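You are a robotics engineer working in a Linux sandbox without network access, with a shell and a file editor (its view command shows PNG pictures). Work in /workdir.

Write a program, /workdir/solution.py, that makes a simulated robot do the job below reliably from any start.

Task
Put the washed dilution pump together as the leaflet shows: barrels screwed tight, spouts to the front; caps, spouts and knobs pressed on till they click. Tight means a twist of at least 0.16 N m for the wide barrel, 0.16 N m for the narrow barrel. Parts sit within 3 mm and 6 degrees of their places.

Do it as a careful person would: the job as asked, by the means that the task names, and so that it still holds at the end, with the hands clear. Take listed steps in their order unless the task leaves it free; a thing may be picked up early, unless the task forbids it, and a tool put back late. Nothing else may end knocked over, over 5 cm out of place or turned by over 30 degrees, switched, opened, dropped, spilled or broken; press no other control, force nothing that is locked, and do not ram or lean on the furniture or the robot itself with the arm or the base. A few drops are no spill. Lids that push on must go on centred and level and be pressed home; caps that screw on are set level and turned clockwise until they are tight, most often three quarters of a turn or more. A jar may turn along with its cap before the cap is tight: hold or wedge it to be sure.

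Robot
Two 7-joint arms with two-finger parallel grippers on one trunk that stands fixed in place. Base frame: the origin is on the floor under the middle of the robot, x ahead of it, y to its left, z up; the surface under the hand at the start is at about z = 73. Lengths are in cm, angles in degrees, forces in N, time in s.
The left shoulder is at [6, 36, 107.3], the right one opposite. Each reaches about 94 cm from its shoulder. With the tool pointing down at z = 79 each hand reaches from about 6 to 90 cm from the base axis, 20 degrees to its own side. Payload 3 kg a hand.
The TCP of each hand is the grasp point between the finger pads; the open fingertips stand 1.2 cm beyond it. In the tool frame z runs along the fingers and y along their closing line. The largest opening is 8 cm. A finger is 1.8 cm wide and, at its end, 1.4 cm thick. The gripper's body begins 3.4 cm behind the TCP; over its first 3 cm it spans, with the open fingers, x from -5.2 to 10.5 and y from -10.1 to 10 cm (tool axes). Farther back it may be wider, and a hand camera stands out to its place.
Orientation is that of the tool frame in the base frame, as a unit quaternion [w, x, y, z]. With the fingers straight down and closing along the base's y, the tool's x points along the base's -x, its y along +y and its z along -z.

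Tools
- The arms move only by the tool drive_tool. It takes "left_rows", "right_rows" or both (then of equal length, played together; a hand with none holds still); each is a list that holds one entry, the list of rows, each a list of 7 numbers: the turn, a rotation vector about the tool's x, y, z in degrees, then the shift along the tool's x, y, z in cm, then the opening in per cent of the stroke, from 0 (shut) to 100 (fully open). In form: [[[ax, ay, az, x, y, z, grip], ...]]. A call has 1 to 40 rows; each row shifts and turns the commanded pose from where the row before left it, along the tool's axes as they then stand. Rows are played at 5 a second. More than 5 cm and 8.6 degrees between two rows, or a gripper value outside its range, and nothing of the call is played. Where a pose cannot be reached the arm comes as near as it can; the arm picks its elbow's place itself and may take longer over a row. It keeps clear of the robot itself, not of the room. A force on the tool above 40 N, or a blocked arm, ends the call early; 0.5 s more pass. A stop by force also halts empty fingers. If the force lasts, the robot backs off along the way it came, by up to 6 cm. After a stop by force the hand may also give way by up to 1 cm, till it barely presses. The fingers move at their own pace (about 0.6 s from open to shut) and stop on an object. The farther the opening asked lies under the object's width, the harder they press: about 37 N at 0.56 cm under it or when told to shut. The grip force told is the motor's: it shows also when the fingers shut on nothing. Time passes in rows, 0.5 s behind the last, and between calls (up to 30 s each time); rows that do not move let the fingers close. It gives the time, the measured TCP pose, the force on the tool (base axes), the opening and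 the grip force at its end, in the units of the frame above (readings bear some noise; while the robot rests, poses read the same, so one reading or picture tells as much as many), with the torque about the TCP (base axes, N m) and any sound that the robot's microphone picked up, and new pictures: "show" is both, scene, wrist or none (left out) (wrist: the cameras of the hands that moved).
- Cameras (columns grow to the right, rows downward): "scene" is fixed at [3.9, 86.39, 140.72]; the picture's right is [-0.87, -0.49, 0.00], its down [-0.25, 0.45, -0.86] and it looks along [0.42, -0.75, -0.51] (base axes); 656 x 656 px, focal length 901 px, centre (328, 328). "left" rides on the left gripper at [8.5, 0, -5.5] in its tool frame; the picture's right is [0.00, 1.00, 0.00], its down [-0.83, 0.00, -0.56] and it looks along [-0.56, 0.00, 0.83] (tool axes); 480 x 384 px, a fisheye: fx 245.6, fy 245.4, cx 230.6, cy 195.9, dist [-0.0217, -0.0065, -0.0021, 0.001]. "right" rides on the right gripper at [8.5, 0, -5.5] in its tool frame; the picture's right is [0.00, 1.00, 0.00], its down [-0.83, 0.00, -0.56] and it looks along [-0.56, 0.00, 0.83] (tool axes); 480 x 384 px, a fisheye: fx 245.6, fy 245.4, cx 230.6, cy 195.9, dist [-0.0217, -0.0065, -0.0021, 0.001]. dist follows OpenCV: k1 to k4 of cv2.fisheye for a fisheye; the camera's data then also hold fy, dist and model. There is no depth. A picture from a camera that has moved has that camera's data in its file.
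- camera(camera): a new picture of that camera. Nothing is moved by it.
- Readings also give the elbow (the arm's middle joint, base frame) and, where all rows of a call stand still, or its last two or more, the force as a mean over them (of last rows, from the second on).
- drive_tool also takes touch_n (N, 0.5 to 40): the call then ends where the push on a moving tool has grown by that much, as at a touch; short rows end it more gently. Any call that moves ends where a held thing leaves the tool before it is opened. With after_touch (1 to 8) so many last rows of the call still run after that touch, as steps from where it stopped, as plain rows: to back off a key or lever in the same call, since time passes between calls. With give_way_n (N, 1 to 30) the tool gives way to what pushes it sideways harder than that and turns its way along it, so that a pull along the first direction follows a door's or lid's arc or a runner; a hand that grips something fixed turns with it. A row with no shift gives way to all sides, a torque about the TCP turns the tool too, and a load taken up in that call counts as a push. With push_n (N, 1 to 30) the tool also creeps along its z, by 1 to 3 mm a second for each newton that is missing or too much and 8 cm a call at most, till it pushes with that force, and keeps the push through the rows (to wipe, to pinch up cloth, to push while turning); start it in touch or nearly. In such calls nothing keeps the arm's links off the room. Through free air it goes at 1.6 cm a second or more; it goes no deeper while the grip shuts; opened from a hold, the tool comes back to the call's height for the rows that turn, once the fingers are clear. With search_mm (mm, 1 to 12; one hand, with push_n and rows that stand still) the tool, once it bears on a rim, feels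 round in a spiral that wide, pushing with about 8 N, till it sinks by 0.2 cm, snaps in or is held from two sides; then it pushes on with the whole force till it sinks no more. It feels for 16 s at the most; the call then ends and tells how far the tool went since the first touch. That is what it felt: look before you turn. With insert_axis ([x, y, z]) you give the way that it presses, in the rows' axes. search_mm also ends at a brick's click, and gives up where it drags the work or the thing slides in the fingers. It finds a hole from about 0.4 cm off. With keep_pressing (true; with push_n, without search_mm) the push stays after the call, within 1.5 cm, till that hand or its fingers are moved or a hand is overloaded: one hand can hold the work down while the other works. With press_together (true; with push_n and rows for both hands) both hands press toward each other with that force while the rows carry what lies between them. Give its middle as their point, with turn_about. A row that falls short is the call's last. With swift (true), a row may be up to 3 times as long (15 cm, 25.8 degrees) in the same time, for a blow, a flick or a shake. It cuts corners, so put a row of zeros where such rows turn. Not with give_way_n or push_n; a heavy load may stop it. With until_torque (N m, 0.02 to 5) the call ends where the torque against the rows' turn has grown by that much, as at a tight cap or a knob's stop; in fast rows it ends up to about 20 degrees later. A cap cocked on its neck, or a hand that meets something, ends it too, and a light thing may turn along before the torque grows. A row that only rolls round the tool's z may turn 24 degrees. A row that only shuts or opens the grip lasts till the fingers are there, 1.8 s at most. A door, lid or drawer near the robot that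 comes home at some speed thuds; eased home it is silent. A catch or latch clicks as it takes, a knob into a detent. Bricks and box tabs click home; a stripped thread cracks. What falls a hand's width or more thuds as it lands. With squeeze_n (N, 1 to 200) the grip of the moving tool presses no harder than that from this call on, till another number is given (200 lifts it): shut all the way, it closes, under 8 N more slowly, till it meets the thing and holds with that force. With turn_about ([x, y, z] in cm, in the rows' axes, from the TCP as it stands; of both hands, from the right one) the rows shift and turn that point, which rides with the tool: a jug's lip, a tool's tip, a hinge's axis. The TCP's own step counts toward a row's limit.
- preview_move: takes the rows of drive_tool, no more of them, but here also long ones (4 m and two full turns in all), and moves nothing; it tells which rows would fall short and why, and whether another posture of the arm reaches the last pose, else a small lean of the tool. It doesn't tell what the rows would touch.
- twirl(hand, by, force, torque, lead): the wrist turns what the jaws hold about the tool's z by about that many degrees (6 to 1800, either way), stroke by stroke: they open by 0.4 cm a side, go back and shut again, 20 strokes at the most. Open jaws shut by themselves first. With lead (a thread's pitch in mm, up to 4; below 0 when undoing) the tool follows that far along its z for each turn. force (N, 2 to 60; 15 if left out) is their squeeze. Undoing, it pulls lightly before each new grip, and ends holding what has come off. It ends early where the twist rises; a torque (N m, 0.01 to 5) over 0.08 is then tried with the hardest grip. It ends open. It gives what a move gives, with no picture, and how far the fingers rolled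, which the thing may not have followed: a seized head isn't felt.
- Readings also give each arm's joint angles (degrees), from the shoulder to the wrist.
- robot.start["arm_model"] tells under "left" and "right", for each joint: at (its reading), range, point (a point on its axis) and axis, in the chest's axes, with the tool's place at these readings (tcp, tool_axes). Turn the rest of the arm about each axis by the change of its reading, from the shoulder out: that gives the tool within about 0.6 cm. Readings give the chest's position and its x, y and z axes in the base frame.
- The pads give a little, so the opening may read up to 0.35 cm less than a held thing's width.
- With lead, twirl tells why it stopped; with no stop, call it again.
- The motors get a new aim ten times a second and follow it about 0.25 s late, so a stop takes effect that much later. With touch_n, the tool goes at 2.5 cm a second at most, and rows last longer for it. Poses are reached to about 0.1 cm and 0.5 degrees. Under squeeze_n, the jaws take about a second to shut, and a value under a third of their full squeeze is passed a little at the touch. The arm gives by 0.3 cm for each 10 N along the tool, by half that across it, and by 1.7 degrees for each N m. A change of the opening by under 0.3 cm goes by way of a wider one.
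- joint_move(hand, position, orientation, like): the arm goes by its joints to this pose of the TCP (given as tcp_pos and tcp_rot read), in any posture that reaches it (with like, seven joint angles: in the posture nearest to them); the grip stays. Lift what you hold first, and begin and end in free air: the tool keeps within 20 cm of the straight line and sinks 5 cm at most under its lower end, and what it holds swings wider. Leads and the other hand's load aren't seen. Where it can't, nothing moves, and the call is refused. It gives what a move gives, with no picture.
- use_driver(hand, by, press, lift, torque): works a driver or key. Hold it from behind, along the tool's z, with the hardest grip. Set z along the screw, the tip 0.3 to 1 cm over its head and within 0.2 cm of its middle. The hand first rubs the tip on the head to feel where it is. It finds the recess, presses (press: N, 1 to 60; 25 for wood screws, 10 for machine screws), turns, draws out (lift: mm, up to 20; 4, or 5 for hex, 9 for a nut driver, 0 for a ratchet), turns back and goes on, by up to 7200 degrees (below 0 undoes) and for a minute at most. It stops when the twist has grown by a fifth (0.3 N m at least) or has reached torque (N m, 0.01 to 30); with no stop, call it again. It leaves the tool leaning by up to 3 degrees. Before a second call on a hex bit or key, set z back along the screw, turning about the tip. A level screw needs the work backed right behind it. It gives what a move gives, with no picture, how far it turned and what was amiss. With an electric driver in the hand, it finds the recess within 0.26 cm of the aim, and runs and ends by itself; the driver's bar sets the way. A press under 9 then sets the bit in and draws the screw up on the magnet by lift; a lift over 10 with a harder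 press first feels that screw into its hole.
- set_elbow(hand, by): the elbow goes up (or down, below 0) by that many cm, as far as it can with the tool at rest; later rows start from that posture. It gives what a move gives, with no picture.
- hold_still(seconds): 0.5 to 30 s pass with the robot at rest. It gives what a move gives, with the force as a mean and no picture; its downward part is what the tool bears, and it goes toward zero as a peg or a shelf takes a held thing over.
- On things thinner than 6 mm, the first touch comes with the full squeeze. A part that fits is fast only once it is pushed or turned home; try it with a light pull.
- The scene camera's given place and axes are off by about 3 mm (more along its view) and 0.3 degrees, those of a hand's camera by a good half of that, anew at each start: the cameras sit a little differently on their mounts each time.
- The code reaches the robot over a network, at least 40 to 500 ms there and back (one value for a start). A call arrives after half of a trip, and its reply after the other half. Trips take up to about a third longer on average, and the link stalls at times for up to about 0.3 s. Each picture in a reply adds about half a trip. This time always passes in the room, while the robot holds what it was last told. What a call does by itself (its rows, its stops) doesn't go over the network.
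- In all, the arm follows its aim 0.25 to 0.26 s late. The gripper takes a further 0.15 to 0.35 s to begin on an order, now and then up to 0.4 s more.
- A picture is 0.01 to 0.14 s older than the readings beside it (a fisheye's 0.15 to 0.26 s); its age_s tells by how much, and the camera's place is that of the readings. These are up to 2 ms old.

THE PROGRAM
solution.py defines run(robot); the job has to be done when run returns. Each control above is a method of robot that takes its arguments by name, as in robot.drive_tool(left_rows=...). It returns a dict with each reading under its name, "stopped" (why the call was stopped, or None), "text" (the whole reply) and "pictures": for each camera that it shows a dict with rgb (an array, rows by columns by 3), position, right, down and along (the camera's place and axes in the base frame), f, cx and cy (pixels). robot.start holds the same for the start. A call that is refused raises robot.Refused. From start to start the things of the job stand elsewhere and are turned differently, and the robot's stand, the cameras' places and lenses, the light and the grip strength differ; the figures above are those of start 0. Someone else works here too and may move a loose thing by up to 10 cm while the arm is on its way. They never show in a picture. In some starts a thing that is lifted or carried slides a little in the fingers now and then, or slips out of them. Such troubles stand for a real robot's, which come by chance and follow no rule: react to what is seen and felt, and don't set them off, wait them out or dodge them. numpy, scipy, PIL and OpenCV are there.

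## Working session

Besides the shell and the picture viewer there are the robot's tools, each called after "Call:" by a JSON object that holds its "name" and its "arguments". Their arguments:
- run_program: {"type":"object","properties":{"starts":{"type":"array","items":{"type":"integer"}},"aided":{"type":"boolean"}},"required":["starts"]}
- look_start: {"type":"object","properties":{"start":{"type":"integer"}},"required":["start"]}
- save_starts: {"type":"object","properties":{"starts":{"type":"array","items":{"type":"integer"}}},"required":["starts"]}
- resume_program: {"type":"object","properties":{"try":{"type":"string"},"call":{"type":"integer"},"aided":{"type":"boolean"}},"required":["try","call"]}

Start 0 reads:
clock: 0.0
left_tcp_pos: [54.35, 22.81, 108.53]
left_tcp_rot: [0.0, 0.0, 1.0, 0.0]
left_ft_force: [-0.1, -0.8, -0.8]
left_ft_torque: [0.0, 0.03, -0.01]
left_opening: 8.02
left_grip_force: 0.0
left_joint angles: [8.4, -8.6, 6.5, 126.2, 1.1, 62.3, 14.3]
left_elbow: [9.18, 34.31, 139.84]
right_tcp_pos: [49.77, -20.42, 98.8]
right_tcp_rot: [0.0, 0.001, 1.0, 0.0]
right_ft_force: [0.4, 0.5, 0.7]
right_ft_torque: [-0.02, 0.01, 0.01]
right_opening: 7.99
right_grip_force: 0.0
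right_joint angles: [13.9, -7.6, 5.7, 140.7, 1.0, 46.9, 18.9]
right_elbow: [9.64, -34.4, 139.54]
chest position: [0.0, -0.01, 107.3]
chest axes: [[1.0, -0.0004, 0.0], [0.0004, 1.0, 0.0], [0.0, 0.0, 1.0]]
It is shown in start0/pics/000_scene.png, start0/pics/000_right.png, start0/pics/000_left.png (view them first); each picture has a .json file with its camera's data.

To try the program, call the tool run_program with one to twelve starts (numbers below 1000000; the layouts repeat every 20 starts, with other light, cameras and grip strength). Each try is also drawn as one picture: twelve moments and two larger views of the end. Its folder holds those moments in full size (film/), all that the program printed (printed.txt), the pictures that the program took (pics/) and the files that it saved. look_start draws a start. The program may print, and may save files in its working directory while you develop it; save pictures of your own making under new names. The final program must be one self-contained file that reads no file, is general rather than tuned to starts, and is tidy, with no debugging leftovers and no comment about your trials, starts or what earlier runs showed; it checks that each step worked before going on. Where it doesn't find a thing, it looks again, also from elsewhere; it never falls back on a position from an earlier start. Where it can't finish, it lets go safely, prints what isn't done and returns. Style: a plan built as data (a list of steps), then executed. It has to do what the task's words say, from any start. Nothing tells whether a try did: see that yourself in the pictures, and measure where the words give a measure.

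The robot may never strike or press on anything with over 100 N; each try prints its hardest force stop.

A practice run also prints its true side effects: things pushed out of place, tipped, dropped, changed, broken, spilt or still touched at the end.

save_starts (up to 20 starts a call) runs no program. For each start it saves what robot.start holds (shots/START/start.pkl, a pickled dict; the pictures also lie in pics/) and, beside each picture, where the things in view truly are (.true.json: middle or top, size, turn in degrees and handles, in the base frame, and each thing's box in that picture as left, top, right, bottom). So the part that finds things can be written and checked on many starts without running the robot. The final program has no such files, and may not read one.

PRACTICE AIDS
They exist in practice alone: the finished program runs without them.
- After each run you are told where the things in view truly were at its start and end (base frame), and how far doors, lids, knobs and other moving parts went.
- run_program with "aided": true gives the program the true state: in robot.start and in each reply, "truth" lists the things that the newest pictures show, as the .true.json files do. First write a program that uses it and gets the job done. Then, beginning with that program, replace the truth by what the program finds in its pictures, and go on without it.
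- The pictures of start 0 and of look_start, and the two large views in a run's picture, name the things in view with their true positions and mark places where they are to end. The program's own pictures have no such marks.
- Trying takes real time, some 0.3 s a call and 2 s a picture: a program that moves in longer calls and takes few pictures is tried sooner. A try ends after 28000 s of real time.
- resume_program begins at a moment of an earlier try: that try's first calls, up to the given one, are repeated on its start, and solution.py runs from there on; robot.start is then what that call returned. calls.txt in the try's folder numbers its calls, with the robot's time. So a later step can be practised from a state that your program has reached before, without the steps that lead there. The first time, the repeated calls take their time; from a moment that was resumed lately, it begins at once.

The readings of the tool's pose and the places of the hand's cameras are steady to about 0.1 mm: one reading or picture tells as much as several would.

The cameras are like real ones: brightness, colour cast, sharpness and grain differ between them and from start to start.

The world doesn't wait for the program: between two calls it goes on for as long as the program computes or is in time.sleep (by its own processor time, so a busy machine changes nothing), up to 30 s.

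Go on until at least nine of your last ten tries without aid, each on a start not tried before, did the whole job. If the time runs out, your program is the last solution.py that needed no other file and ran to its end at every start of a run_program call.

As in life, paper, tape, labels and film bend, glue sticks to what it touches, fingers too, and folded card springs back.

```bash
cd /workdir; ls -laR . | head -50; cat start0/pics/*.json; nproc; free -g; python3 -V
```

```text
.:
total 16
drwxr-xr-x  4 agent agent 4096 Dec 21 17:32 .
drwxr-xr-x 22 root  root  4096 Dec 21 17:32 ..
drwxr-xr-x  2 agent agent 4096 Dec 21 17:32 pics
drwxr-xr-x  3 agent agent 4096 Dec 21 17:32 start0

./pics:
total 8
drwxr-xr-x 2 agent agent 4096 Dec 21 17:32 .
drwxr-xr-x 4 agent agent 4096 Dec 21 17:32 ..

./start0:
total 12
drwxr-xr-x 3 agent agent 4096 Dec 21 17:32 .
drwxr-xr-x 4 agent agent 4096 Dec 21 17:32 ..
drwxr-xr-x 2 agent agent 4096 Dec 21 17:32 pics

./start0/pics:
total 1120
drwxr-xr-x 2 agent agent   4096 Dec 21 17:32 .
drwxr-xr-x 3 agent agent   4096 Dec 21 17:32 ..
-rw-r--r-- 1 agent agent    270 Jan  1  1970 000_left.json
-rw-r--r-- 1 agent agent 263457 Jan  1  1970 000_left.png
-rw-r--r-- 1 agent agent    271 Jan  1  1970 000_right.json
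-rw-r--r-- 1 agent agent 265407 Jan  1  1970 000_right.png
-rw-r--r-- 1 agent agent    195 Jan  1  1970 000_scene.json
-rw-r--r-- 1 agent agent 593549 Jan  1  1970 000_scene.png
{"position": [45.8, 22.77, 114.04], "right": [0.0018, 1.0, 0.0012], "down": [0.8271, -0.0022, 0.5621], "along": [0.5621, -0.0001, -0.8271], "f": 245.6, "cx": 230.6, "cy": 195.9, "fy": 245.4, "dist": [-0.0217, -0.0065, -0.0021, 0.001], "model": "fisheye", "age_s": 0.163}{"position": [41.23, -20.44, 104.32], "right": [0.0021, 1.0, 0.0006], "down": [0.8272, -0.002, 0.5619], "along": [0.5619, -0.0007, -0.8272], "f": 245.6, "cx": 230.6, "cy": 195.9, "fy": 245.4, "dist": [-0.0217, -0.0065, -0.0021, 0.001], "model": "fisheye", "age_s": 0.202}{"position": [3.9, 86.39, 140.72], "right": [-0.8733, -0.4872, 0.0], "down": [-0.2498, 0.4477, -0.8586], "along": [0.4183, -0.7498, -0.5126], "f": 901.2, "cx": 328.0, "cy": 328.0, "age_s": 0.102}2
               total        used        free      shared  buff/cache   available
Mem:               3           0           3           0           0           3
Swap:              0           0           0
Python 3.13.15
```

View /workdir/start0/pics/000_scene.png

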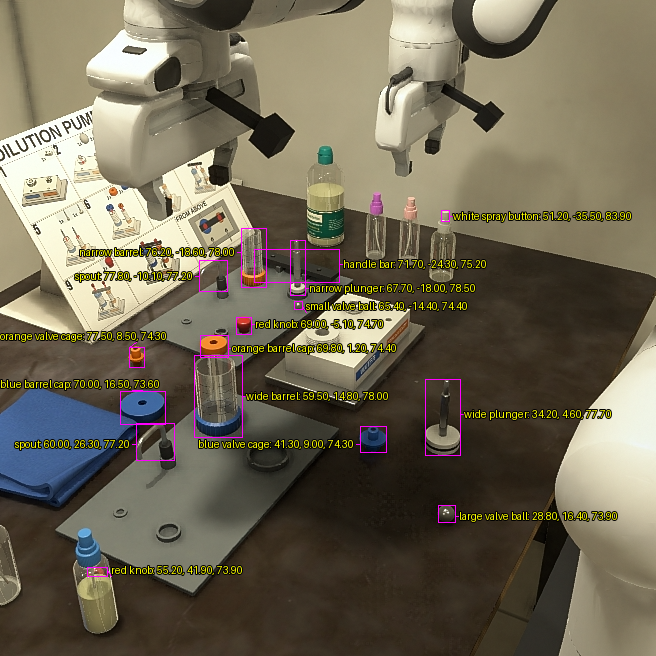

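View /workdir/start0/pics/000_right.png

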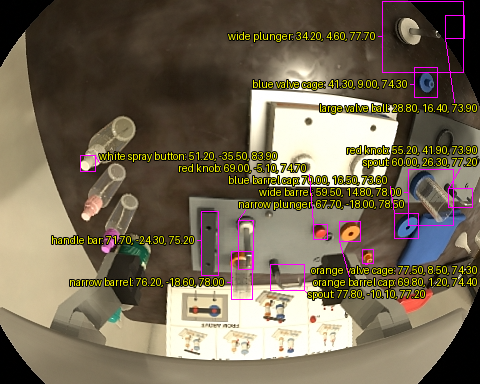

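View /workdir/start0/pics/000_left.png

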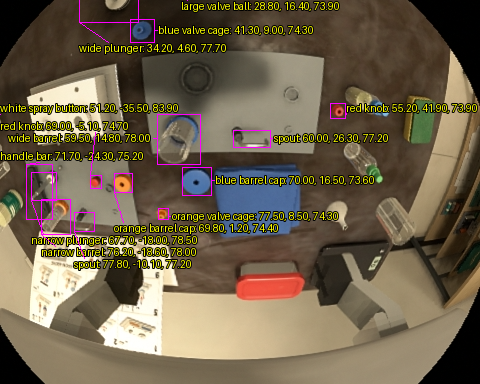

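Call:
{"name": "save_starts", "arguments": {"starts": [0,1,2,3,4,5,6,7,8,9,10,11,12,13,14,15,16,17,18,19]}}

```text
shots/0: start.pkl, pics/000_scene.true.json, pics/000_right.true.json, pics/000_left.true.json
shots/1: start.pkl, pics/000_scene.true.json, pics/000_right.true.json, pics/000_left.true.json
shots/2: start.pkl, pics/000_scene.true.json, pics/000_right.true.json, pics/000_left.true.json
shots/3: start.pkl, pics/000_scene.true.json, pics/000_right.true.json, pics/000_left.true.json
shots/4: start.pkl, pics/000_scene.true.json, pics/000_right.true.json, pics/000_left.true.json
shots/5: start.pkl, pics/000_scene.true.json, pics/000_right.true.json, pics/000_left.true.json
shots/6: start.pkl, pics/000_scene.true.json, pics/000_right.true.json, pics/000_left.true.json
shots/7: start.pkl, pics/000_scene.true.json, pics/000_right.true.json, pics/000_left.true.json
shots/8: start.pkl, pics/000_scene.true.json, pics/000_right.true.json, pics/000_left.true.json
shots/9: start.pkl, pics/000_scene.true.json, pics/000_right.true.json, pics/000_left.true.json
shots/10: start.pkl, pics/000_scene.true.json, pics/000_right.true.json, pics/000_left.true.json
shots/11: start.pkl, pics/000_scene.true.json, pics/000_right.true.json, pics/000_left.true.json
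shots/12: start.pkl, pics/000_scene.true.json, pics/000_right.true.json, pics/000_left.true.json
shots/13: start.pkl, pics/000_scene.true.json, pics/000_right.true.json, pics/000_left.true.json
shots/14: start.pkl, pics/000_scene.true.json, pics/000_right.true.json, pics/000_left.true.json
shots/15: start.pkl, pics/000_scene.true.json, pics/000_right.true.json, pics/000_left.true.json
shots/16: start.pkl, pics/000_scene.true.json, pics/000_right.true.json, pics/000_left.true.json
shots/17: start.pkl, pics/000_scene.true.json, pics/000_right.true.json, pics/000_left.true.json
shots/18: start.pkl, pics/000_scene.true.json, pics/000_right.true.json, pics/000_left.true.json
shots/19: start.pkl, pics/000_scene.true.json, pics/000_right.true.json, pics/000_left.true.json
```

```bash
cd /workdir; ls -la shots/0 shots/0/pics; cat shots/0/pics/000_scene.true.json; echo; python3 -c "
import pickle
s=pickle.load(open('shots/0/start.pkl','rb'))
for k,v in s.items():
    if k=='pictures':
        for c,p in v.items(): print(c,{a:(b if a!='rgb' else b.shape) for a,b in p.items()})
    else: print(k,repr(v))
"; pip list 2>/dev/null; which gcc g++ cc
```

```text
shots/0:
total 2360
drwxr-xr-x  3 agent agent    4096 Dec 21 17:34 .
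drwxr-xr-x 22 agent agent    4096 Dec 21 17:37 ..
drwxr-xr-x  2 agent agent    4096 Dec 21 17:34 pics
-rw-r--r--  1 agent agent 2401759 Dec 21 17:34 start.pkl

shots/0/pics:
total 1104
drwxr-xr-x 2 agent agent   4096 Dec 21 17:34 .
drwxr-xr-x 3 agent agent   4096 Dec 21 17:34 ..
-rw-r--r-- 1 agent agent    270 Jan  1  1970 000_left.json
-rw-r--r-- 1 agent agent 247782 Jan  1  1970 000_left.png
-rw-r--r-- 1 agent agent   2645 Jan  1  1970 000_left.true.json
-rw-r--r-- 1 agent agent    271 Jan  1  1970 000_right.json
-rw-r--r-- 1 agent agent 250398 Jan  1  1970 000_right.png
-rw-r--r-- 1 agent agent   2649 Jan  1  1970 000_right.true.json
-rw-r--r-- 1 agent agent    195 Jan  1  1970 000_scene.json
-rw-r--r-- 1 agent agent 591834 Jan  1  1970 000_scene.png
-rw-r--r-- 1 agent agent   2686 Jan  1  1970 000_scene.true.json
{"time_s": 0.0, "things": [{"name": "large valve ball", "centre": [28.8, 16.4, 73.9], "size": [1.8, 1.8, 1.8], "yaw": -174.0, "tilt": 0, "foot_top_z": [73.0, 74.8], "box": [438, 505, 455, 522]}, {"name": "blue valve cage", "centre": [41.3, 9.0, 74.3], "size": [3.1, 3.1, 2.7], "yaw": 38.0, "tilt": 0, "foot_top_z": [73.0, 75.7], "box": [360, 426, 386, 452]}, {"name": "wide plunger", "centre": [34.2, 4.6, 77.7], "size": [4.0, 4.0, 9.4], "yaw": -109.0, "tilt": 0, "foot_top_z": [73.0, 82.3], "box": [425, 379, 460, 455]}, {"name": "small valve ball", "centre": [65.4, -14.4, 74.4], "size": [1.2, 1.2, 1.2], "yaw": 41.0, "tilt": 0, "foot_top_z": [73.8, 75.0], "box": [294, 301, 302, 309]}, {"name": "orange valve cage", "centre": [77.5, 8.5, 74.3], "size": [2.1, 2.1, 2.7], "yaw": -55.0, "tilt": 0, "foot_top_z": [73.0, 75.7], "box": [129, 347, 144, 367]}, {"name": "narrow plunger", "centre": [67.7, -18.0, 78.5], "size": [2.3, 2.3, 9.4], "yaw": 176.0, "tilt": 0, "foot_top_z":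 [73.8, 83.1], "box": [290, 240, 305, 295]}, {"name": "handle bar", "centre": [71.7, -24.3, 75.2], "size": [15.0, 2.4, 0.8], "yaw": 176.0, "tilt": 0, "foot_top_z": [74.8, 75.6], "box": [254, 249, 339, 282]}, {"name": "wide barrel", "centre": [59.5, 14.8, 78.0], "size": [5.4, 5.4, 8.5], "yaw": -106.0, "tilt": 0, "foot_top_z": [73.8, 82.3], "box": [194, 355, 242, 437]}, {"name": "blue barrel cap", "centre": [70.0, 16.5, 73.6], "size": [5.4, 5.4, 1.3], "yaw": -97.0, "tilt": 0, "foot_top_z": [73.0, 74.3], "box": [120, 391, 165, 424]}, {"name": "spout", "centre": [60.0, 26.3, 77.2], "size": [1.5, 5.3, 6.6], "yaw": 180.0, "tilt": 4, "foot_top_z": [73.7, 80.7], "box": [136, 423, 174, 460]}, {"name": "red knob", "centre": [55.2, 41.9, 73.9], "size": [2.1, 2.1, 1.9], "yaw": 101.0, "tilt": 180, "foot_top_z": [73.0, 74.9], "box": [87, 567, 107, 576]}, {"name": "narrow barrel", "centre": [76.2, -18.6, 78.0], "size": [3.6, 3.6, 8.5], "yaw": 176.0, "tilt": 0, "foot_top_z": [73.8, 82.3], "box": [241, 228, 266, 287]}, {"name": "orange barrel cap", "centre": [69.8, 1.2, 74.4], "size": [3.6, 3.6, 1.3], "yaw": 45.0, "tilt": 0, "foot_top_z": [73.8, 75.1], "box": [200, 335, 228, 357]}, {"name": "spout", "centre": [77.8, -10.1, 77.2], "size": [1.5, 5.3, 6.6], "yaw": 176.0, "tilt": 4, "foot_top_z": [73.7, 80.7], "box": [199, 260, 227, 291]}, {"name": "red knob", "centre": [69.0, -5.1, 74.7], "size": [2.1, 2.1, 1.9], "yaw": 109.0, "tilt": 0, "foot_top_z": [73.8, 75.7], "box": [236, 317, 251, 334]}, {"name": "white spray button", "centre": [51.2, -35.5, 83.9], "handles": [[51.2, -35.5, 84.5]], "moves": "slides", "axis": [0.0, 0.0, -1.0], "now": -0.0, "shut_open": [0.0, 0.5], "box": [441, 210, 449, 221]}]}
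stopped None
text 'clock: 0.0\nleft_tcp_pos: [54.35, 22.81, 108.53]\nleft_tcp_rot: [0.0, 0.0, 1.0, 0.0]\nleft_ft_force: [-0.1, -0.8, -0.8]\nleft_ft_torque: [0.0, 0.03, -0.01]\nleft_opening: 8.02\nleft_grip_force: 0.0\nleft_joint angles: [8.4, -8.6, 6.5, 126.2, 1.1, 62.3, 14.3]\nleft_elbow: [9.18, 34.31, 139.84]\nright_tcp_pos: [49.77, -20.42, 98.8]\nright_tcp_rot: [0.0, 0.001, 1.0, 0.0]\nright_ft_force: [0.4, 0.5, 0.7]\nright_ft_torque: [-0.02, 0.01, 0.01]\nright_opening: 7.99\nright_grip_force: 0.0\nright_joint angles: [13.9, -7.6, 5.7, 140.7, 1.0, 46.9, 18.9]\nright_elbow: [9.64, -34.4, 139.54]\nchest position: [0.0, -0.01, 107.3]\nchest axes: [[1.0, -0.0004, 0.0], [0.0004, 1.0, 0.0], [0.0, 0.0, 1.0]]'
clock 0.0
left_tcp_pos [54.35, 22.81, 108.53]
left_tcp_rot [0.0, 0.0, 1.0, 0.0]
left_ft_force [-0.1, -0.8, -0.8]
left_ft_torque [0.0, 0.03, -0.01]
left_opening 8.02
left_grip_force 0.0
left_joint angles [8.4, -8.6, 6.5, 126.2, 1.1, 62.3, 14.3]
left_elbow [9.18, 34.31, 139.84]
right_tcp_pos [49.77, -20.42, 98.8]
right_tcp_rot [0.0, 0.001, 1.0, 0.0]
right_ft_force [0.4, 0.5, 0.7]
right_ft_torque [-0.02, 0.01, 0.01]
right_opening 7.99
right_grip_force 0.0
right_joint angles [13.9, -7.6, 5.7, 140.7, 1.0, 46.9, 18.9]
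right_elbow [9.64, -34.4, 139.54]
chest position [0.0, -0.01, 107.3]
chest axes [[1.0, -0.0004, 0.0], [0.0004, 1.0, 0.0], [0.0, 0.0, 1.0]]
scene {'position': array([  3.9 ,  86.39, 140.72]), 'right': array([-0.8733, -0.4872,  0.    ]), 'down': array([-0.2498,  0.4477, -0.8586]), 'along': array([ 0.4183, -0.7498, -0.5126]), 'f': 901.2, 'cx': 328.0, 'cy': 328.0, 'age_s': 0.102, 'rgb': (656, 656, 3)}
right {'position': array([ 41.23, -20.44, 104.32]), 'right': array([2.1e-03, 1.0e+00, 6.0e-04]), 'down': array([ 0.8272, -0.002 ,  0.5619]), 'along': array([ 5.619e-01, -7.000e-04, -8.272e-01]), 'f': 245.6, 'cx': 230.6, 'cy': 195.9, 'fy': 245.4, 'dist': array([-0.0217, -0.0065, -0.0021,  0.001 ]), 'model': 'fisheye', 'age_s': 0.202, 'rgb': (384, 480, 3)}
left {'position': array([ 45.8 ,  22.77, 114.04]), 'right': array([0.0018, 1.    , 0.0012]), 'down': array([ 0.8271, -0.0022,  0.5621]), 'along': array([ 5.621e-01, -1.000e-04, -8.271e-01]), 'f': 245.6, 'cx': 230.6, 'cy': 195.9, 'fy': 245.4, 'dist': array([-0.0217, -0.0065, -0.0021,  0.001 ]), 'model': 'fisheye', 'age_s': 0.163, 'rgb': (384, 480, 3)}
arm_model {'left': {'at': [8.44, -8.6, 6.51, 126.23, 1.1, 62.32, 14.34], 'range': [[-164.0, 164.0], [-99.0, 99.0], [-164.0, 164.0], [6.0, 174.0], [-164.0, 164.0], [-33.0, 179.0], [-209.0, 119.0]], 'point': [[6.0, 36.0, 0.0], [6.0, 36.0, 0.0], [1.33, 36.69, 31.24], [9.21, 34.58, 32.47], [45.82, 25.04, 21.93], [45.82, 25.04, 21.93], [54.34, 22.86, 11.23]], 'axis': [[0.0, 0.0, -1.0], [0.1468, 0.9892, 0.0], [0.1479, -0.0219, -0.9888], [0.2566, 0.9664, 0.0169], [-0.8578, 0.2197, 0.4646], [0.2481, 0.9687, 0.0], [0.0001, 0.0, 1.0]], 'slides': [False, False, False, False, False, False, False], 'tcp': [54.34, 22.86, 1.23], 'tool_axes': [[-1.0, 0.0003, 0.0001], [0.0003, 1.0, 0.0], [-0.0001,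 0.0, -1.0]]}, 'right': {'at': [13.88, -7.61, 5.74, 140.67, 1.04, 46.9, 18.88], 'range': [[-164.0, 164.0], [-99.0, 99.0], [-164.0, 164.0], [6.0, 174.0], [-164.0, 164.0], [-33.0, 179.0], [-209.0, 119.0]], 'point': [[6.0, -36.0, 0.0], [6.0, -36.0, 0.0], [1.94, -37.0, 31.32], [9.64, -34.25, 32.41], [41.46, -23.22, 12.2], [41.46, -23.22, 12.2], [49.78, -20.38, 1.5]], 'axis': [[0.0, 0.0, 1.0], [-0.2399, 0.9708, 0.0], [-0.1286, -0.0318, 0.9912], [-0.3349, 0.9422, -0.0132], [0.691, 0.236, -0.6832], [-0.3232, 0.9463, 0.0001], [0.0, 0.0001, -1.0]], 'slides': [False, False, False, False, False, False, False], 'tcp': [49.78, -20.38, -8.5], 'tool_axes': [[-1.0, 0.0005, 0.0], [0.0005, 1.0, 0.0001], [0.0, 0.0001, -1.0]]}}which: no gcc in (/usr/local/sbin:/usr/local/bin:/usr/sbin:/usr/bin:/sbin:/bin)
which: no g++ in (/usr/local/sbin:/usr/local/bin:/usr/sbin:/usr/bin:/sbin:/bin)
which: no cc in (/usr/local/sbin:/usr/local/bin:/usr/sbin:/usr/bin:/sbin:/bin)
```

```bash
cd /workdir; python3 -c "
import numpy, scipy, cv2, PIL; print(numpy.__version__, scipy.__version__, cv2.__version__, PIL.__version__)
import importlib
for m in ['matplotlib','torch','sklearn','numba','skimage','mujoco']:
    try: importlib.import_module(m); print(m,'ok')
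    except Exception as e: print(m,'no')
"
mkdir -p v; python3 -c "
import cv2, numpy as np
for g in range(5):
    ims=[cv2.imread(f'shots/{i}/pics/000_scene.png') for i in range(4*g,4*g+4)]
    cv2.imwrite(f'v/scene{g}.png', np.vstack([np.hstack(ims[:2]),np.hstack(ims[2:])]))
"
```

```text
2.3.5 1.16.1 4.12.0 12.3.0
matplotlib no
torch no
sklearn no
numba no
skimage no
mujoco ok
```

View /workdir/v/scene0.png

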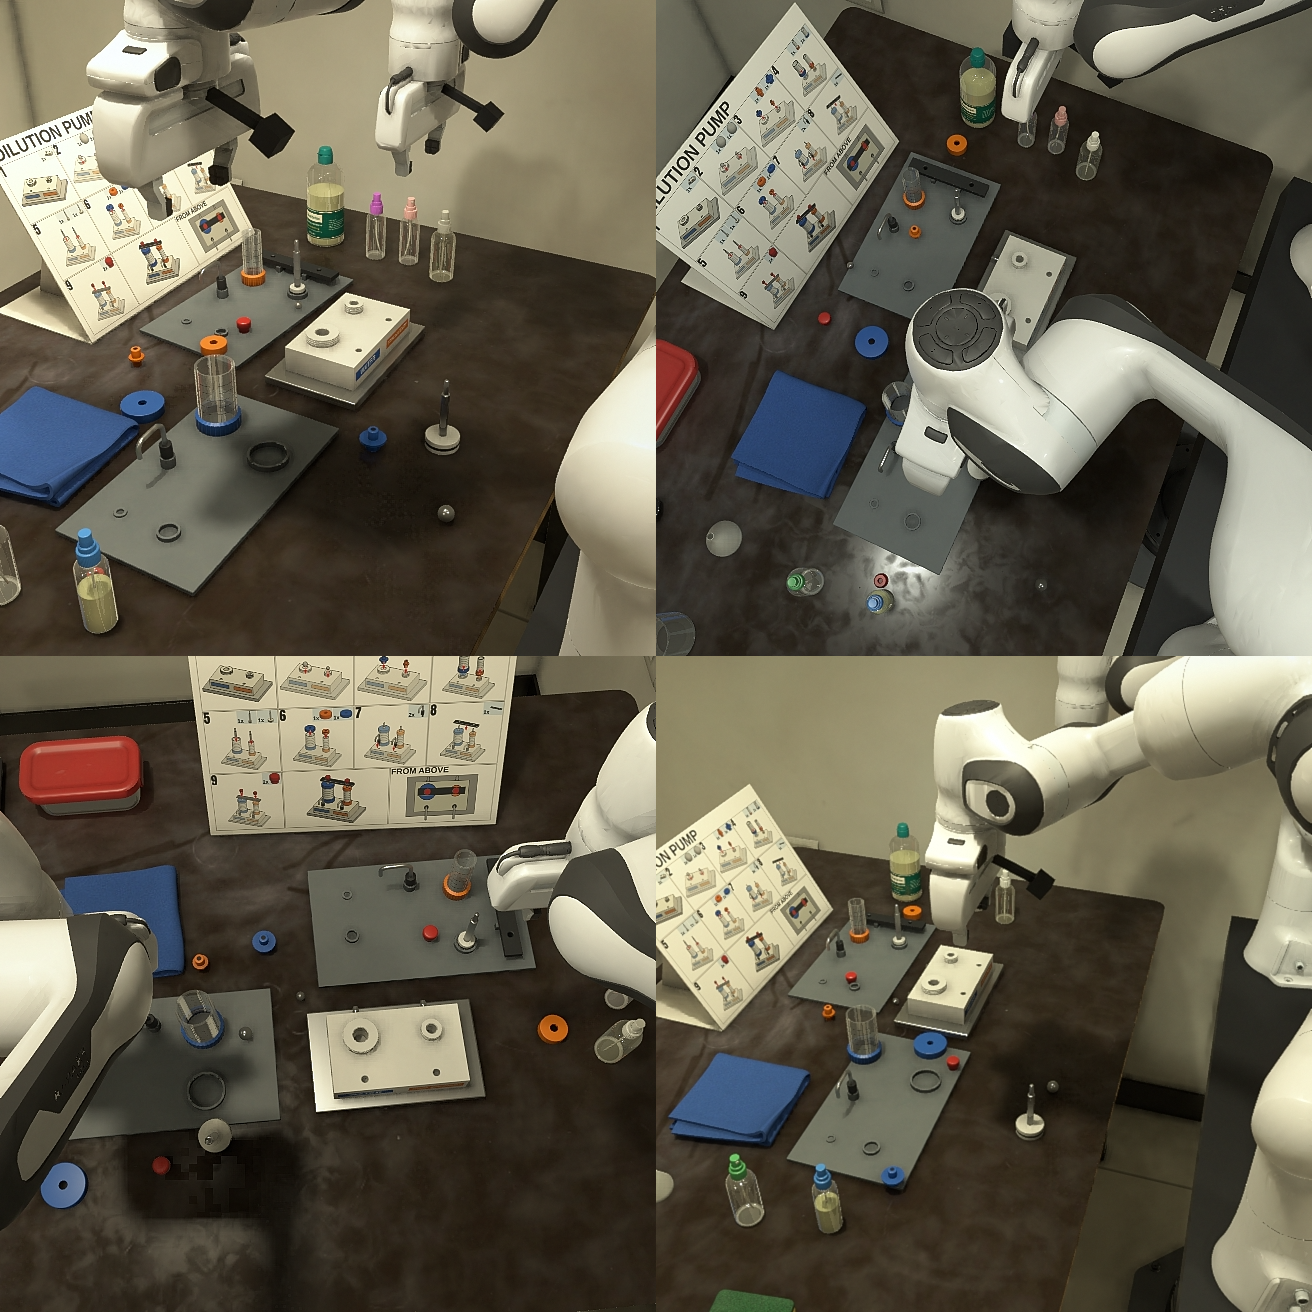

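View /workdir/v/scene1.png

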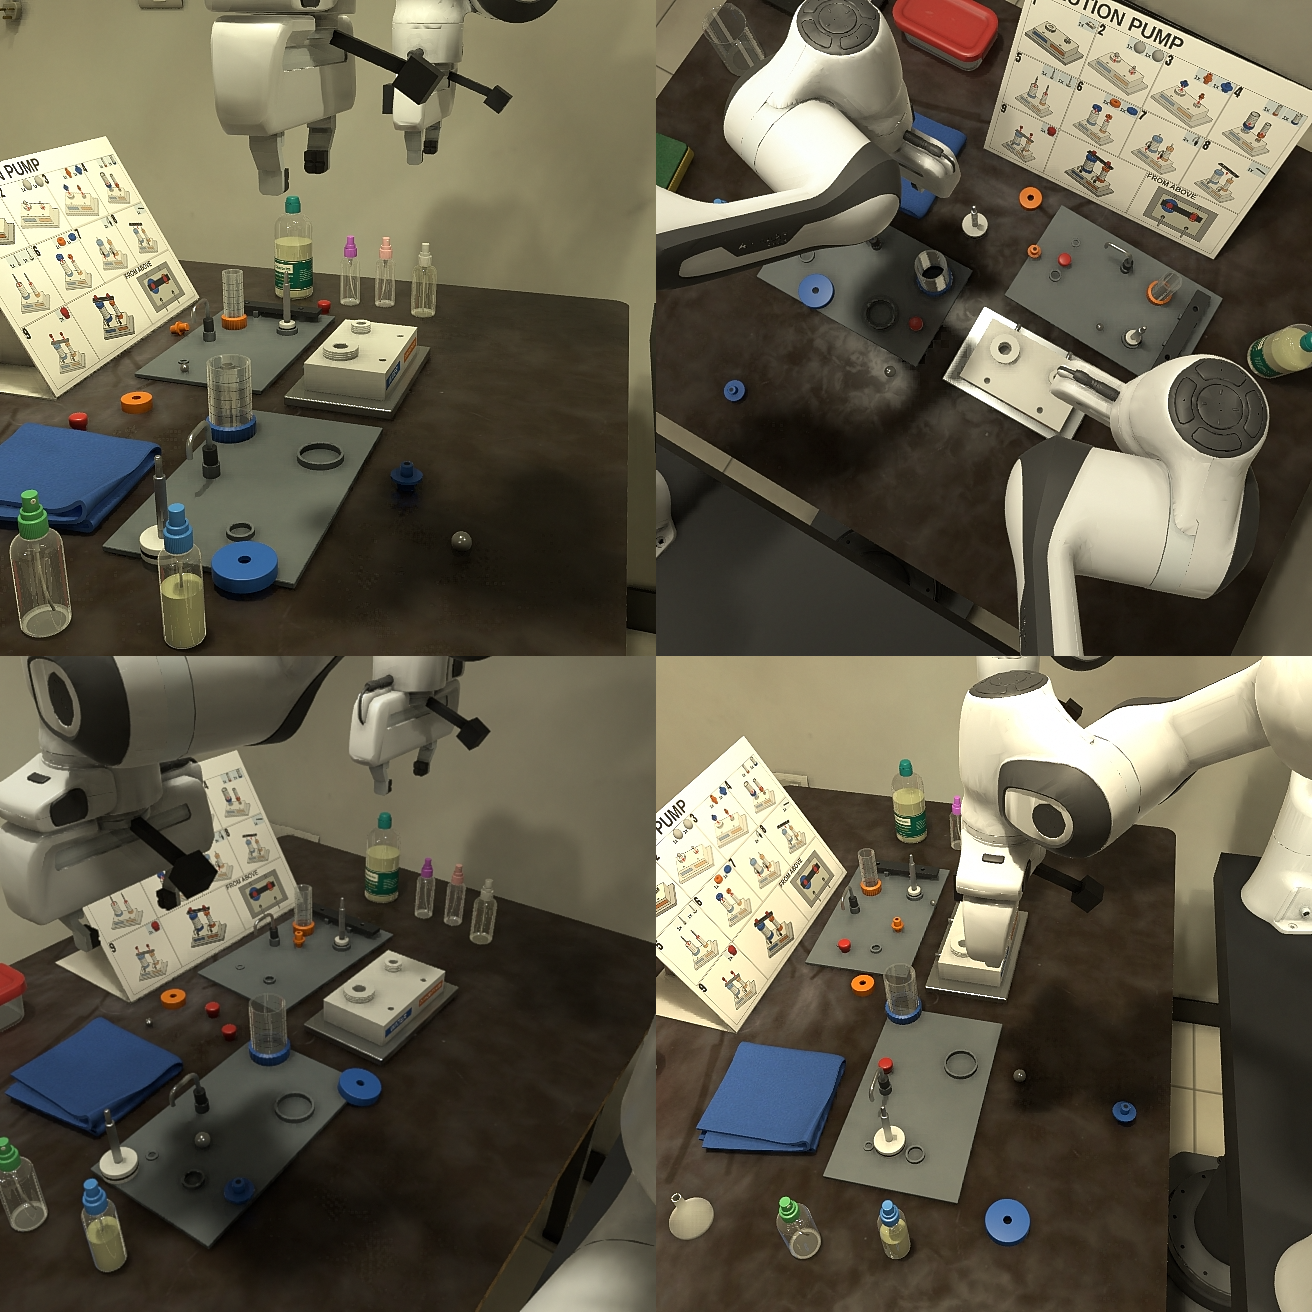

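```bash
cd /workdir; cat > tr.py <<'E'
import json,glob,pickle
def truth(i):
    out=[]
    for c in ['scene','left','right']:
        for t in json.load(open(f'shots/{i}/pics/000_{c}.true.json'))['things']:
            if not any(o['name']==t['name'] and o['centre']==t['centre'] for o in out): out.append(t)
    return out
if __name__=='__main__':
    import collections
    d=collections.defaultdict(list)
    for i in range(20):
        for t in truth(i): d[t['name']].append((i,t))
    for n,l in d.items():
        print(n, l[0][1].get('size'))
        print('  '+' | '.join(f"{i}:{t['centre'][0]:.0f},{t['centre'][1]:.0f},{t.get('foot_top_z',[0])[0]:.1f} y{t.get('yaw',0):.0f}"+(f" T{t['tilt']}" if t.get('tilt') else '') for i,t in l))
    for i in range(20):
        s=pickle.load(open(f'shots/{i}/start.pkl','rb'))
        print(i,s['left_tcp_pos'],s['right_tcp_pos'],s['chest position'],s['pictures']['scene']['position'],s['pictures']['scene']['f'],s['pictures']['left']['f'],s['pictures']['left']['cx'],s['pictures']['left']['rgb'].shape)
E
python3 tr.py
```

```text
large valve ball [1.8, 1.8, 1.8]
  0:29,16,73.0 y-174 | 1:32,34,73.0 y-68 | 2:63,17,73.8 y125 | 3:40,11,73.0 y3 | 4:34,27,73.0 y132 | 5:43,12,73.0 y-93 | 6:55,19,73.8 y-160 | 7:47,13,73.0 y-112 | 8:81,8,73.0 y149 | 9:52,9,73.8 y67 | 10:37,23,73.0 y-135 | 11:50,10,73.8 y-13 | 12:38,23,73.0 y150 | 13:45,32,73.0 y150 | 14:60,7,73.0 y18 | 15:41,31,73.0 y58 | 16:51,33,73.0 y103 | 17:57,8,72.6 y6 T41 | 18:68,-6,73.0 y-137 | 19:36,32,73.0 y167
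blue valve cage [3.1, 3.1, 2.7]
  0:41,9,73.0 y38 | 1:57,12,73.8 y167 | 2:76,14,73.0 y-31 | 3:56,36,73.8 y101 | 4:41,18,73.0 y-36 | 5:29,31,73.0 y-89 | 6:46,22,73.8 y160 | 7:32,16,73.0 y-177 | 8:49,41,72.3 y-84 T128 | 9:55,29,73.8 y64 | 10:72,16,73.0 y-162 | 11:56,34,73.8 y140 | 12:52,27,73.8 y-117 | 13:64,32,73.8 y-45 | 14:72,18,73.0 y0 | 15:49,16,71.8 y47 T58 | 16:41,33,73.0 y-93 | 17:43,28,73.0 y-134 | 18:85,-5,73.8 y95 | 19:45,13,73.0 y-167
wide plunger [4.0, 4.0, 9.4]
  0:34,5,73.0 y-109 | 1:47,22,73.8 y138 | 2:49,22,72.8 y-20 T15 | 3:41,21,73.0 y-150 | 4:58,37,73.8 y94 | 5:71,12,73.0 y-137 | 6:60,27,73.8 y139 | 7:62,27,73.8 y-178 | 8:60,38,73.8 y-108 | 9:64,35,73.8 y1 | 10:44,18,72.8 y18 T23 | 11:73,16,73.0 y-132 | 12:34,39,73.0 y-139 | 13:55,5,73.8 y20 | 14:55,38,73.8 y-108 | 15:33,22,73.0 y-65 | 16:64,28,73.8 y-52 | 17:58,14,73.8 y145 | 18:86,-36,72.8 y23 T17 | 19:84,1,73.0 y-83
small valve ball [1.2, 1.2, 1.2]
  0:65,-14,73.8 y41 | 1:81,-1,73.8 y130 | 2:68,10,73.0 y-168 | 3:72,-2,73.0 y43 | 4:75,-0,73.8 y-153 | 5:66,-14,73.8 y-114 | 6:79,6,73.0 y50 | 7:69,-22,73.8 y-111 | 8:68,0,73.8 y29 | 9:64,-17,73.8 y116 | 10:61,-31,73.0 y-42 | 11:82,-2,73.0 y-145 | 12:72,-19,73.8 y-131 | 13:68,0,73.0 y114 | 14:71,-19,73.8 y163 | 15:74,12,73.0 y42 | 16:80,9,73.0 y165 | 17:71,-26,73.0 y-112 | 18:58,-6,73.0 y-105 | 19:71,-4,73.8 y-175
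orange valve cage [2.1, 2.1, 2.7]
  0:78,8,73.0 y-55 | 1:74,-11,73.8 y-73 | 2:73,23,73.0 y80 | 3:82,5,73.0 y79 | 4:84,-15,72.3 y82 T108 | 5:71,1,73.8 y57 | 6:74,-23,73.8 y-15 | 7:73,-14,73.8 y-40 | 8:64,-32,73.0 y123 | 9:66,3,73.8 y-34 | 10:74,10,73.0 y142 | 11:63,3,73.0 y170 | 12:56,-28,73.0 y33 | 13:86,1,73.0 y70 | 14:75,13,73.0 y-73 | 15:78,-11,73.8 y79 | 16:83,-10,73.8 y-23 | 17:90,10,73.0 y99 | 18:62,-1,73.0 y-177 | 19:76,2,73.0 y32
narrow plunger [2.3, 2.3, 9.4]
  0:68,-18,73.8 y176 | 1:68,-17,73.8 y-179 | 2:73,-14,73.8 y180 | 3:78,-19,73.8 y180 | 4:68,-19,73.8 y180 | 5:66,-19,73.8 y177 | 6:68,-28,73.8 y178 | 7:73,-24,73.8 y180 | 8:68,-19,73.8 y180 | 9:68,-18,73.8 y179 | 10:68,-19,73.8 y-180 | 11:68,-19,73.8 y180 | 12:67,-18,73.8 y177 | 13:73,-25,73.8 y-177 | 14:68,-20,73.8 y-180 | 15:73,-23,73.8 y-179 | 16:78,-19,73.8 y180 | 17:79,-20,73.8 y178 | 18:67,24,73.8 y0 | 19:73,-24,73.8 y-180
handle bar [15.0, 2.4, 0.8]
  0:72,-24,74.8 y176 | 1:73,-23,74.8 y-179 | 2:78,-20,74.8 y180 | 3:82,-25,74.8 y180 | 4:72,-25,74.8 y180 | 5:71,-25,74.8 y177 | 6:73,-34,74.8 y178 | 7:78,-30,74.8 y180 | 8:72,-25,74.8 y180 | 9:72,-24,74.8 y179 | 10:72,-25,74.8 y-180 | 11:72,-25,74.8 y180 | 12:71,-24,74.8 y177 | 13:78,-30,74.8 y-177 | 14:72,-26,74.8 y-180 | 15:77,-29,74.8 y-179 | 16:82,-25,74.8 y180 | 17:83,-26,74.8 y178 | 18:62,30,74.8 y0 | 19:78,-30,74.8 y-180
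wide barrel [5.4, 5.4, 8.5]
  0:60,15,73.8 y-106 | 1:62,18,73.8 y-98 | 2:64,23,73.8 y180 | 3:71,13,73.8 y-49 | 4:62,14,73.8 y-171 | 5:60,13,73.8 y146 | 6:60,1,73.8 y-168 | 7:67,4,73.8 y160 | 8:62,11,73.8 y40 | 9:61,14,73.8 y-73 | 10:57,14,73.8 y-79 | 11:62,13,73.8 y-43 | 12:64,10,73.8 y173 | 13:63,10,73.8 y57 | 14:58,15,73.8 y153 | 15:63,8,73.8 y-25 | 16:69,18,73.8 y180 | 17:70,14,73.8 y-32 | 18:75,-11,73.8 y43 | 19:66,7,73.8 y-173
blue barrel cap [5.4, 5.4, 1.3]
  0:70,16,73.0 y-97 | 1:72,10,73.0 y87 | 2:45,41,73.0 y-37 | 3:61,8,73.8 y88 | 4:50,37,73.8 y-76 | 5:49,28,73.8 y171 | 6:46,-0,73.0 y-68 T12 | 7:44,34,73.0 y151 | 8:52,28,73.8 y119 | 9:79,12,73.0 y125 | 10:46,36,72.7 y-126 T15 | 11:39,30,73.0 y10 | 12:77,17,73.0 y179 | 13:81,9,73.0 y113 | 14:44,34,72.8 y-143 T11 | 15:41,7,73.0 y94 | 16:63,11,73.8 y-92 | 17:45,22,73.0 y89 | 18:74,-29,73.8 y103 | 19:62,32,73.8 y-3
spout [1.5, 5.3, 6.6]
  0:60,26,73.7 y180 T4 | 0:78,-10,73.7 y176 T4 | 1:60,26,73.7 y180 T4 | 1:78,-8,73.7 y-179 T4 | 2:65,31,73.7 y180 T4 | 2:82,-5,73.7 y180 T4 | 3:69,25,73.7 y180 T4 | 3:88,-10,73.7 y180 T4 | 4:60,25,73.7 y-179 T4 | 4:78,-10,73.7 y180 T4 | 5:60,26,73.7 y180 T4 | 5:76,-11,73.7 y177 T4 | 6:59,17,73.7 y-178 T4 | 6:78,-19,73.7 y178 T4 | 7:65,21,73.7 y180 T4 | 7:82,-15,73.7 y180 T4 | 8:60,26,73.7 y-174 T4 | 8:78,-10,73.7 y180 T4 | 9:60,26,73.7 y180 T4 | 9:77,-10,73.7 y179 T4 | 10:60,26,73.7 y-180 T4 | 10:78,-10,73.7 y-180 T4 | 11:61,25,73.7 y178 T4 | 11:78,-10,73.7 y180 T4 | 12:61,25,73.7 y-177 T4 | 12:77,-10,73.7 y177 T4 | 13:65,21,73.7 y180 T4 | 13:82,-16,73.7 y-177 T4 | 14:60,26,73.7 y180 T4 | 14:77,-11,73.7 y-180 T4 | 15:65,21,73.7 y180 T4 | 15:82,-14,73.7 y-179 T4 | 16:70,26,73.7 y180 T4 | 16:88,-10,73.7 y180 T4 | 17:70,26,73.7 y180 T4 | 17:89,-11,73.7 y178 T4 | 18:75,-21,73.7 y0 T4 |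 18:58,15,73.7 y0 T4 | 19:66,23,73.7 y-177 T4 | 19:82,-15,73.7 y-180 T4
red knob [2.1, 2.1, 1.9]
  0:55,42,73.0 y101 T180 | 0:69,-5,73.8 y109 | 1:54,43,73.0 y-156 T180 | 1:81,10,73.0 y99 | 2:47,29,73.0 y36 | 2:74,-9,73.8 y-9 | 3:56,12,73.8 y-4 | 3:82,-5,73.8 y104 | 4:80,17,73.0 y-110 | 4:66,-31,73.0 y15 | 5:52,12,73.8 y-60 | 5:72,-4,73.8 y118 | 6:67,2,73.0 y-28 | 6:73,-1,73.0 y-138 | 7:66,16,73.8 y157 | 7:81,-7,73.8 y-91 | 8:49,10,73.8 y-121 | 8:81,-20,73.8 y105 | 9:64,30,73.8 y177 | 9:40,0,73.0 y-47 | 10:51,40,72.4 y-172 T83 | 10:71,-13,73.8 y160 | 11:38,1,73.0 y66 | 11:81,5,73.0 y36 | 12:31,14,73.0 y35 | 12:76,-31,73.0 y65 | 13:57,20,73.8 y-81 | 13:70,-6,73.8 y-171 | 14:42,12,73.0 y107 | 14:59,-27,73.0 y86 | 15:54,30,73.8 y-4 | 15:69,-16,73.8 y112 | 16:80,15,73.0 y-69 | 16:90,-20,73.8 y17 | 17:70,41,73.0 y-49 | 17:83,6,73.0 y-97 | 18:73,2,73.0 y36 T180 | 18:74,5,72.7 y136 T149 | 19:53,7,73.8 y105 | 19:71,-13,73.8 y-38
narrow barrel [3.6, 3.6, 8.5]
  0:76,-19,73.8 y176 | 1:77,-17,73.8 y-179 | 2:82,-14,73.8 y180 | 3:86,-19,73.8 y180 | 4:76,-19,73.8 y180 | 5:75,-19,73.8 y177 | 6:77,-28,73.8 y178 | 7:82,-24,73.8 y180 | 8:76,-19,73.8 y180 | 9:76,-18,73.8 y179 | 10:76,-19,73.8 y-180 | 11:76,-19,73.8 y180 | 12:77,-16,73.8 y121 | 13:81,-24,73.8 y-177 | 14:76,-20,73.8 y-180 | 15:80,-21,73.8 y115 | 16:84,-20,73.8 y44 | 17:88,-20,73.8 y178 | 18:59,25,73.8 y102 | 19:82,-24,73.8 y-180
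orange barrel cap [3.6, 3.6, 1.3]
  0:70,1,73.8 y45 | 1:75,-31,73.0 y61 | 2:60,-24,73.0 y134 | 3:80,-31,73.0 y171 | 4:77,10,73.0 y-94 | 5:79,6,73.0 y123 | 6:80,0,73.0 y46 | 7:75,0,73.0 y-155 | 8:63,-9,72.8 y-69 T24 | 9:72,-11,73.8 y3 | 10:81,-1,73.8 y103 | 11:72,1,73.8 y106 | 12:76,2,73.8 y101 | 13:77,-16,73.8 y178 | 14:72,7,73.0 y-162 | 15:80,11,73.0 y-97 | 16:77,3,72.9 y-23 T15 | 17:76,0,72.9 y-44 T22 | 18:56,1,73.0 y180 | 19:68,-24,73.0 y-92 T23
white spray button None
  0:51,-36,0.0 y0 | 1:51,-36,0.0 y0 | 3:61,-36,0.0 y0 | 4:51,-36,0.0 y0 | 5:51,-36,0.0 y0 | 7:56,-40,0.0 y0 | 9:51,-36,0.0 y0 | 10:51,-36,0.0 y0 | 13:56,-40,0.0 y0 | 14:51,-36,0.0 y0 | 17:61,-36,0.0 y0 | 19:56,-40,0.0 y0
purple spray button None
  2:69,-32,0.0 y0 | 8:64,-37,0.0 y0
blue spray button None
  6:52,35,0.0 y0 | 15:57,40,0.0 y0 | 16:62,45,0.0 y0
green spray button None
  11:63,47,0.0 y0
pink spray button None
  12:58,-38,0.0 y0
flip lid of the solution bottle None
  18:61,44,0.0 y0
0 [54.35, 22.81, 108.53] [49.77, -20.42, 98.8] [0.0, -0.01, 107.3] [  3.9   86.39 140.72] 901.2 245.6 230.6 (384, 480, 3)
1 [48.95, 20.8, 105.44] [58.58, -25.01, 105.28] [-0.01, -0.01, 107.29] [ 40.19  35.89 182.04] 688.0 245.6 230.6 (384, 480, 3)
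2 [61.35, 32.7, 101.04] [64.83, -19.61, 100.83] [0.0, 0.0, 107.31] [ 30.72   9.84 173.66] 788.5 245.6 230.6 (384, 480, 3)
3 [51.59, 14.98, 105.25] [46.85, -29.1, 106.57] [-0.02, 0.01, 107.3] [ 21.91 105.03 163.6 ] 822.1 245.6 230.6 (384, 480, 3)
4 [47.65, 30.94, 106.79] [48.6, -18.94, 101.34] [0.0, -0.0, 107.3] [ 24.82  93.22 117.52] 862.5 245.6 230.6 (384, 480, 3)
5 [64.74, 20.67, 99.12] [50.08, -20.31, 103.4] [0.0, 0.0, 107.31] [ 39.49  -8.2  177.47] 667.9 245.6 230.6 (384, 480, 3)
6 [56.88, 22.22, 105.28] [55.09, -21.83, 107.47] [-0.01, -0.01, 107.3] [  8.62  56.85 135.98] 704.9 245.6 230.6 (384, 480, 3)
7 [49.98, 12.0, 101.39] [56.47, -24.92, 104.15] [0.01, -0.0, 107.29] [ 40.27  69.59 153.35] 663.8 245.6 230.6 (384, 480, 3)
8 [51.74, 21.03, 103.32] [64.79, -22.92, 98.93] [-0.02, 0.01, 107.3] [ 24.11  86.78 107.27] 801.2 245.6 230.6 (384, 480, 3)
9 [57.57, 22.21, 105.11] [54.95, -27.97, 101.8] [-0.0, 0.01, 107.3] [ 32.83 -14.54 171.1 ] 629.7 245.6 230.6 (384, 480, 3)
10 [55.22, 19.01, 108.56] [55.82, -31.41, 108.92] [0.02, -0.01, 107.29] [  3.66  75.97 125.62] 795.0 245.6 230.6 (384, 480, 3)
11 [59.71, 32.49, 102.79] [56.85, -23.61, 107.81] [0.02, -0.01, 107.31] [ 33.43   1.59 177.5 ] 725.4 245.6 230.6 (384, 480, 3)
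12 [55.8, 29.59, 102.75] [58.63, -30.6, 104.86] [-0.01, 0.02, 107.31] [ -4.02  67.77 139.18] 771.0 245.6 230.6 (384, 480, 3)
13 [56.04, 21.97, 107.39] [61.19, -27.9, 102.29] [0.0, 0.01, 107.31] [ 16.72  71.23 136.45] 774.1 245.6 230.6 (384, 480, 3)
14 [50.23, 21.41, 108.74] [55.7, -24.29, 105.81] [-0.0, 0.02, 107.29] [ 23.52  -1.   173.3 ] 783.4 245.6 230.6 (384, 480, 3)
15 [55.67, 27.05, 102.19] [64.89, -18.64, 99.35] [-0.0, -0.02, 107.32] [ -9.07 112.43 120.09] 901.2 245.6 230.6 (384, 480, 3)
16 [56.04, 36.62, 104.95] [52.26, -13.57, 106.7] [-0.01, -0.01, 107.31] [ 38.9    6.59 180.65] 627.5 245.6 230.6 (384, 480, 3)
17 [60.46, 16.12, 102.75] [56.48, -33.77, 101.05] [0.0, 0.01, 107.3] [ 28.48 -34.42 162.33] 641.6 245.6 230.6 (384, 480, 3)
18 [56.68, 30.8, 106.66] [53.31, -20.91, 106.77] [0.01, -0.01, 107.32] [110.61 -97.56 168.16] 901.2 245.6 230.6 (384, 480, 3)
19 [47.78, 20.47, 106.75] [52.61, -30.23, 102.66] [0.01, 0.0, 107.3] [  3.58  79.18 123.69] 852.9 245.6 230.6 (384, 480, 3)
```

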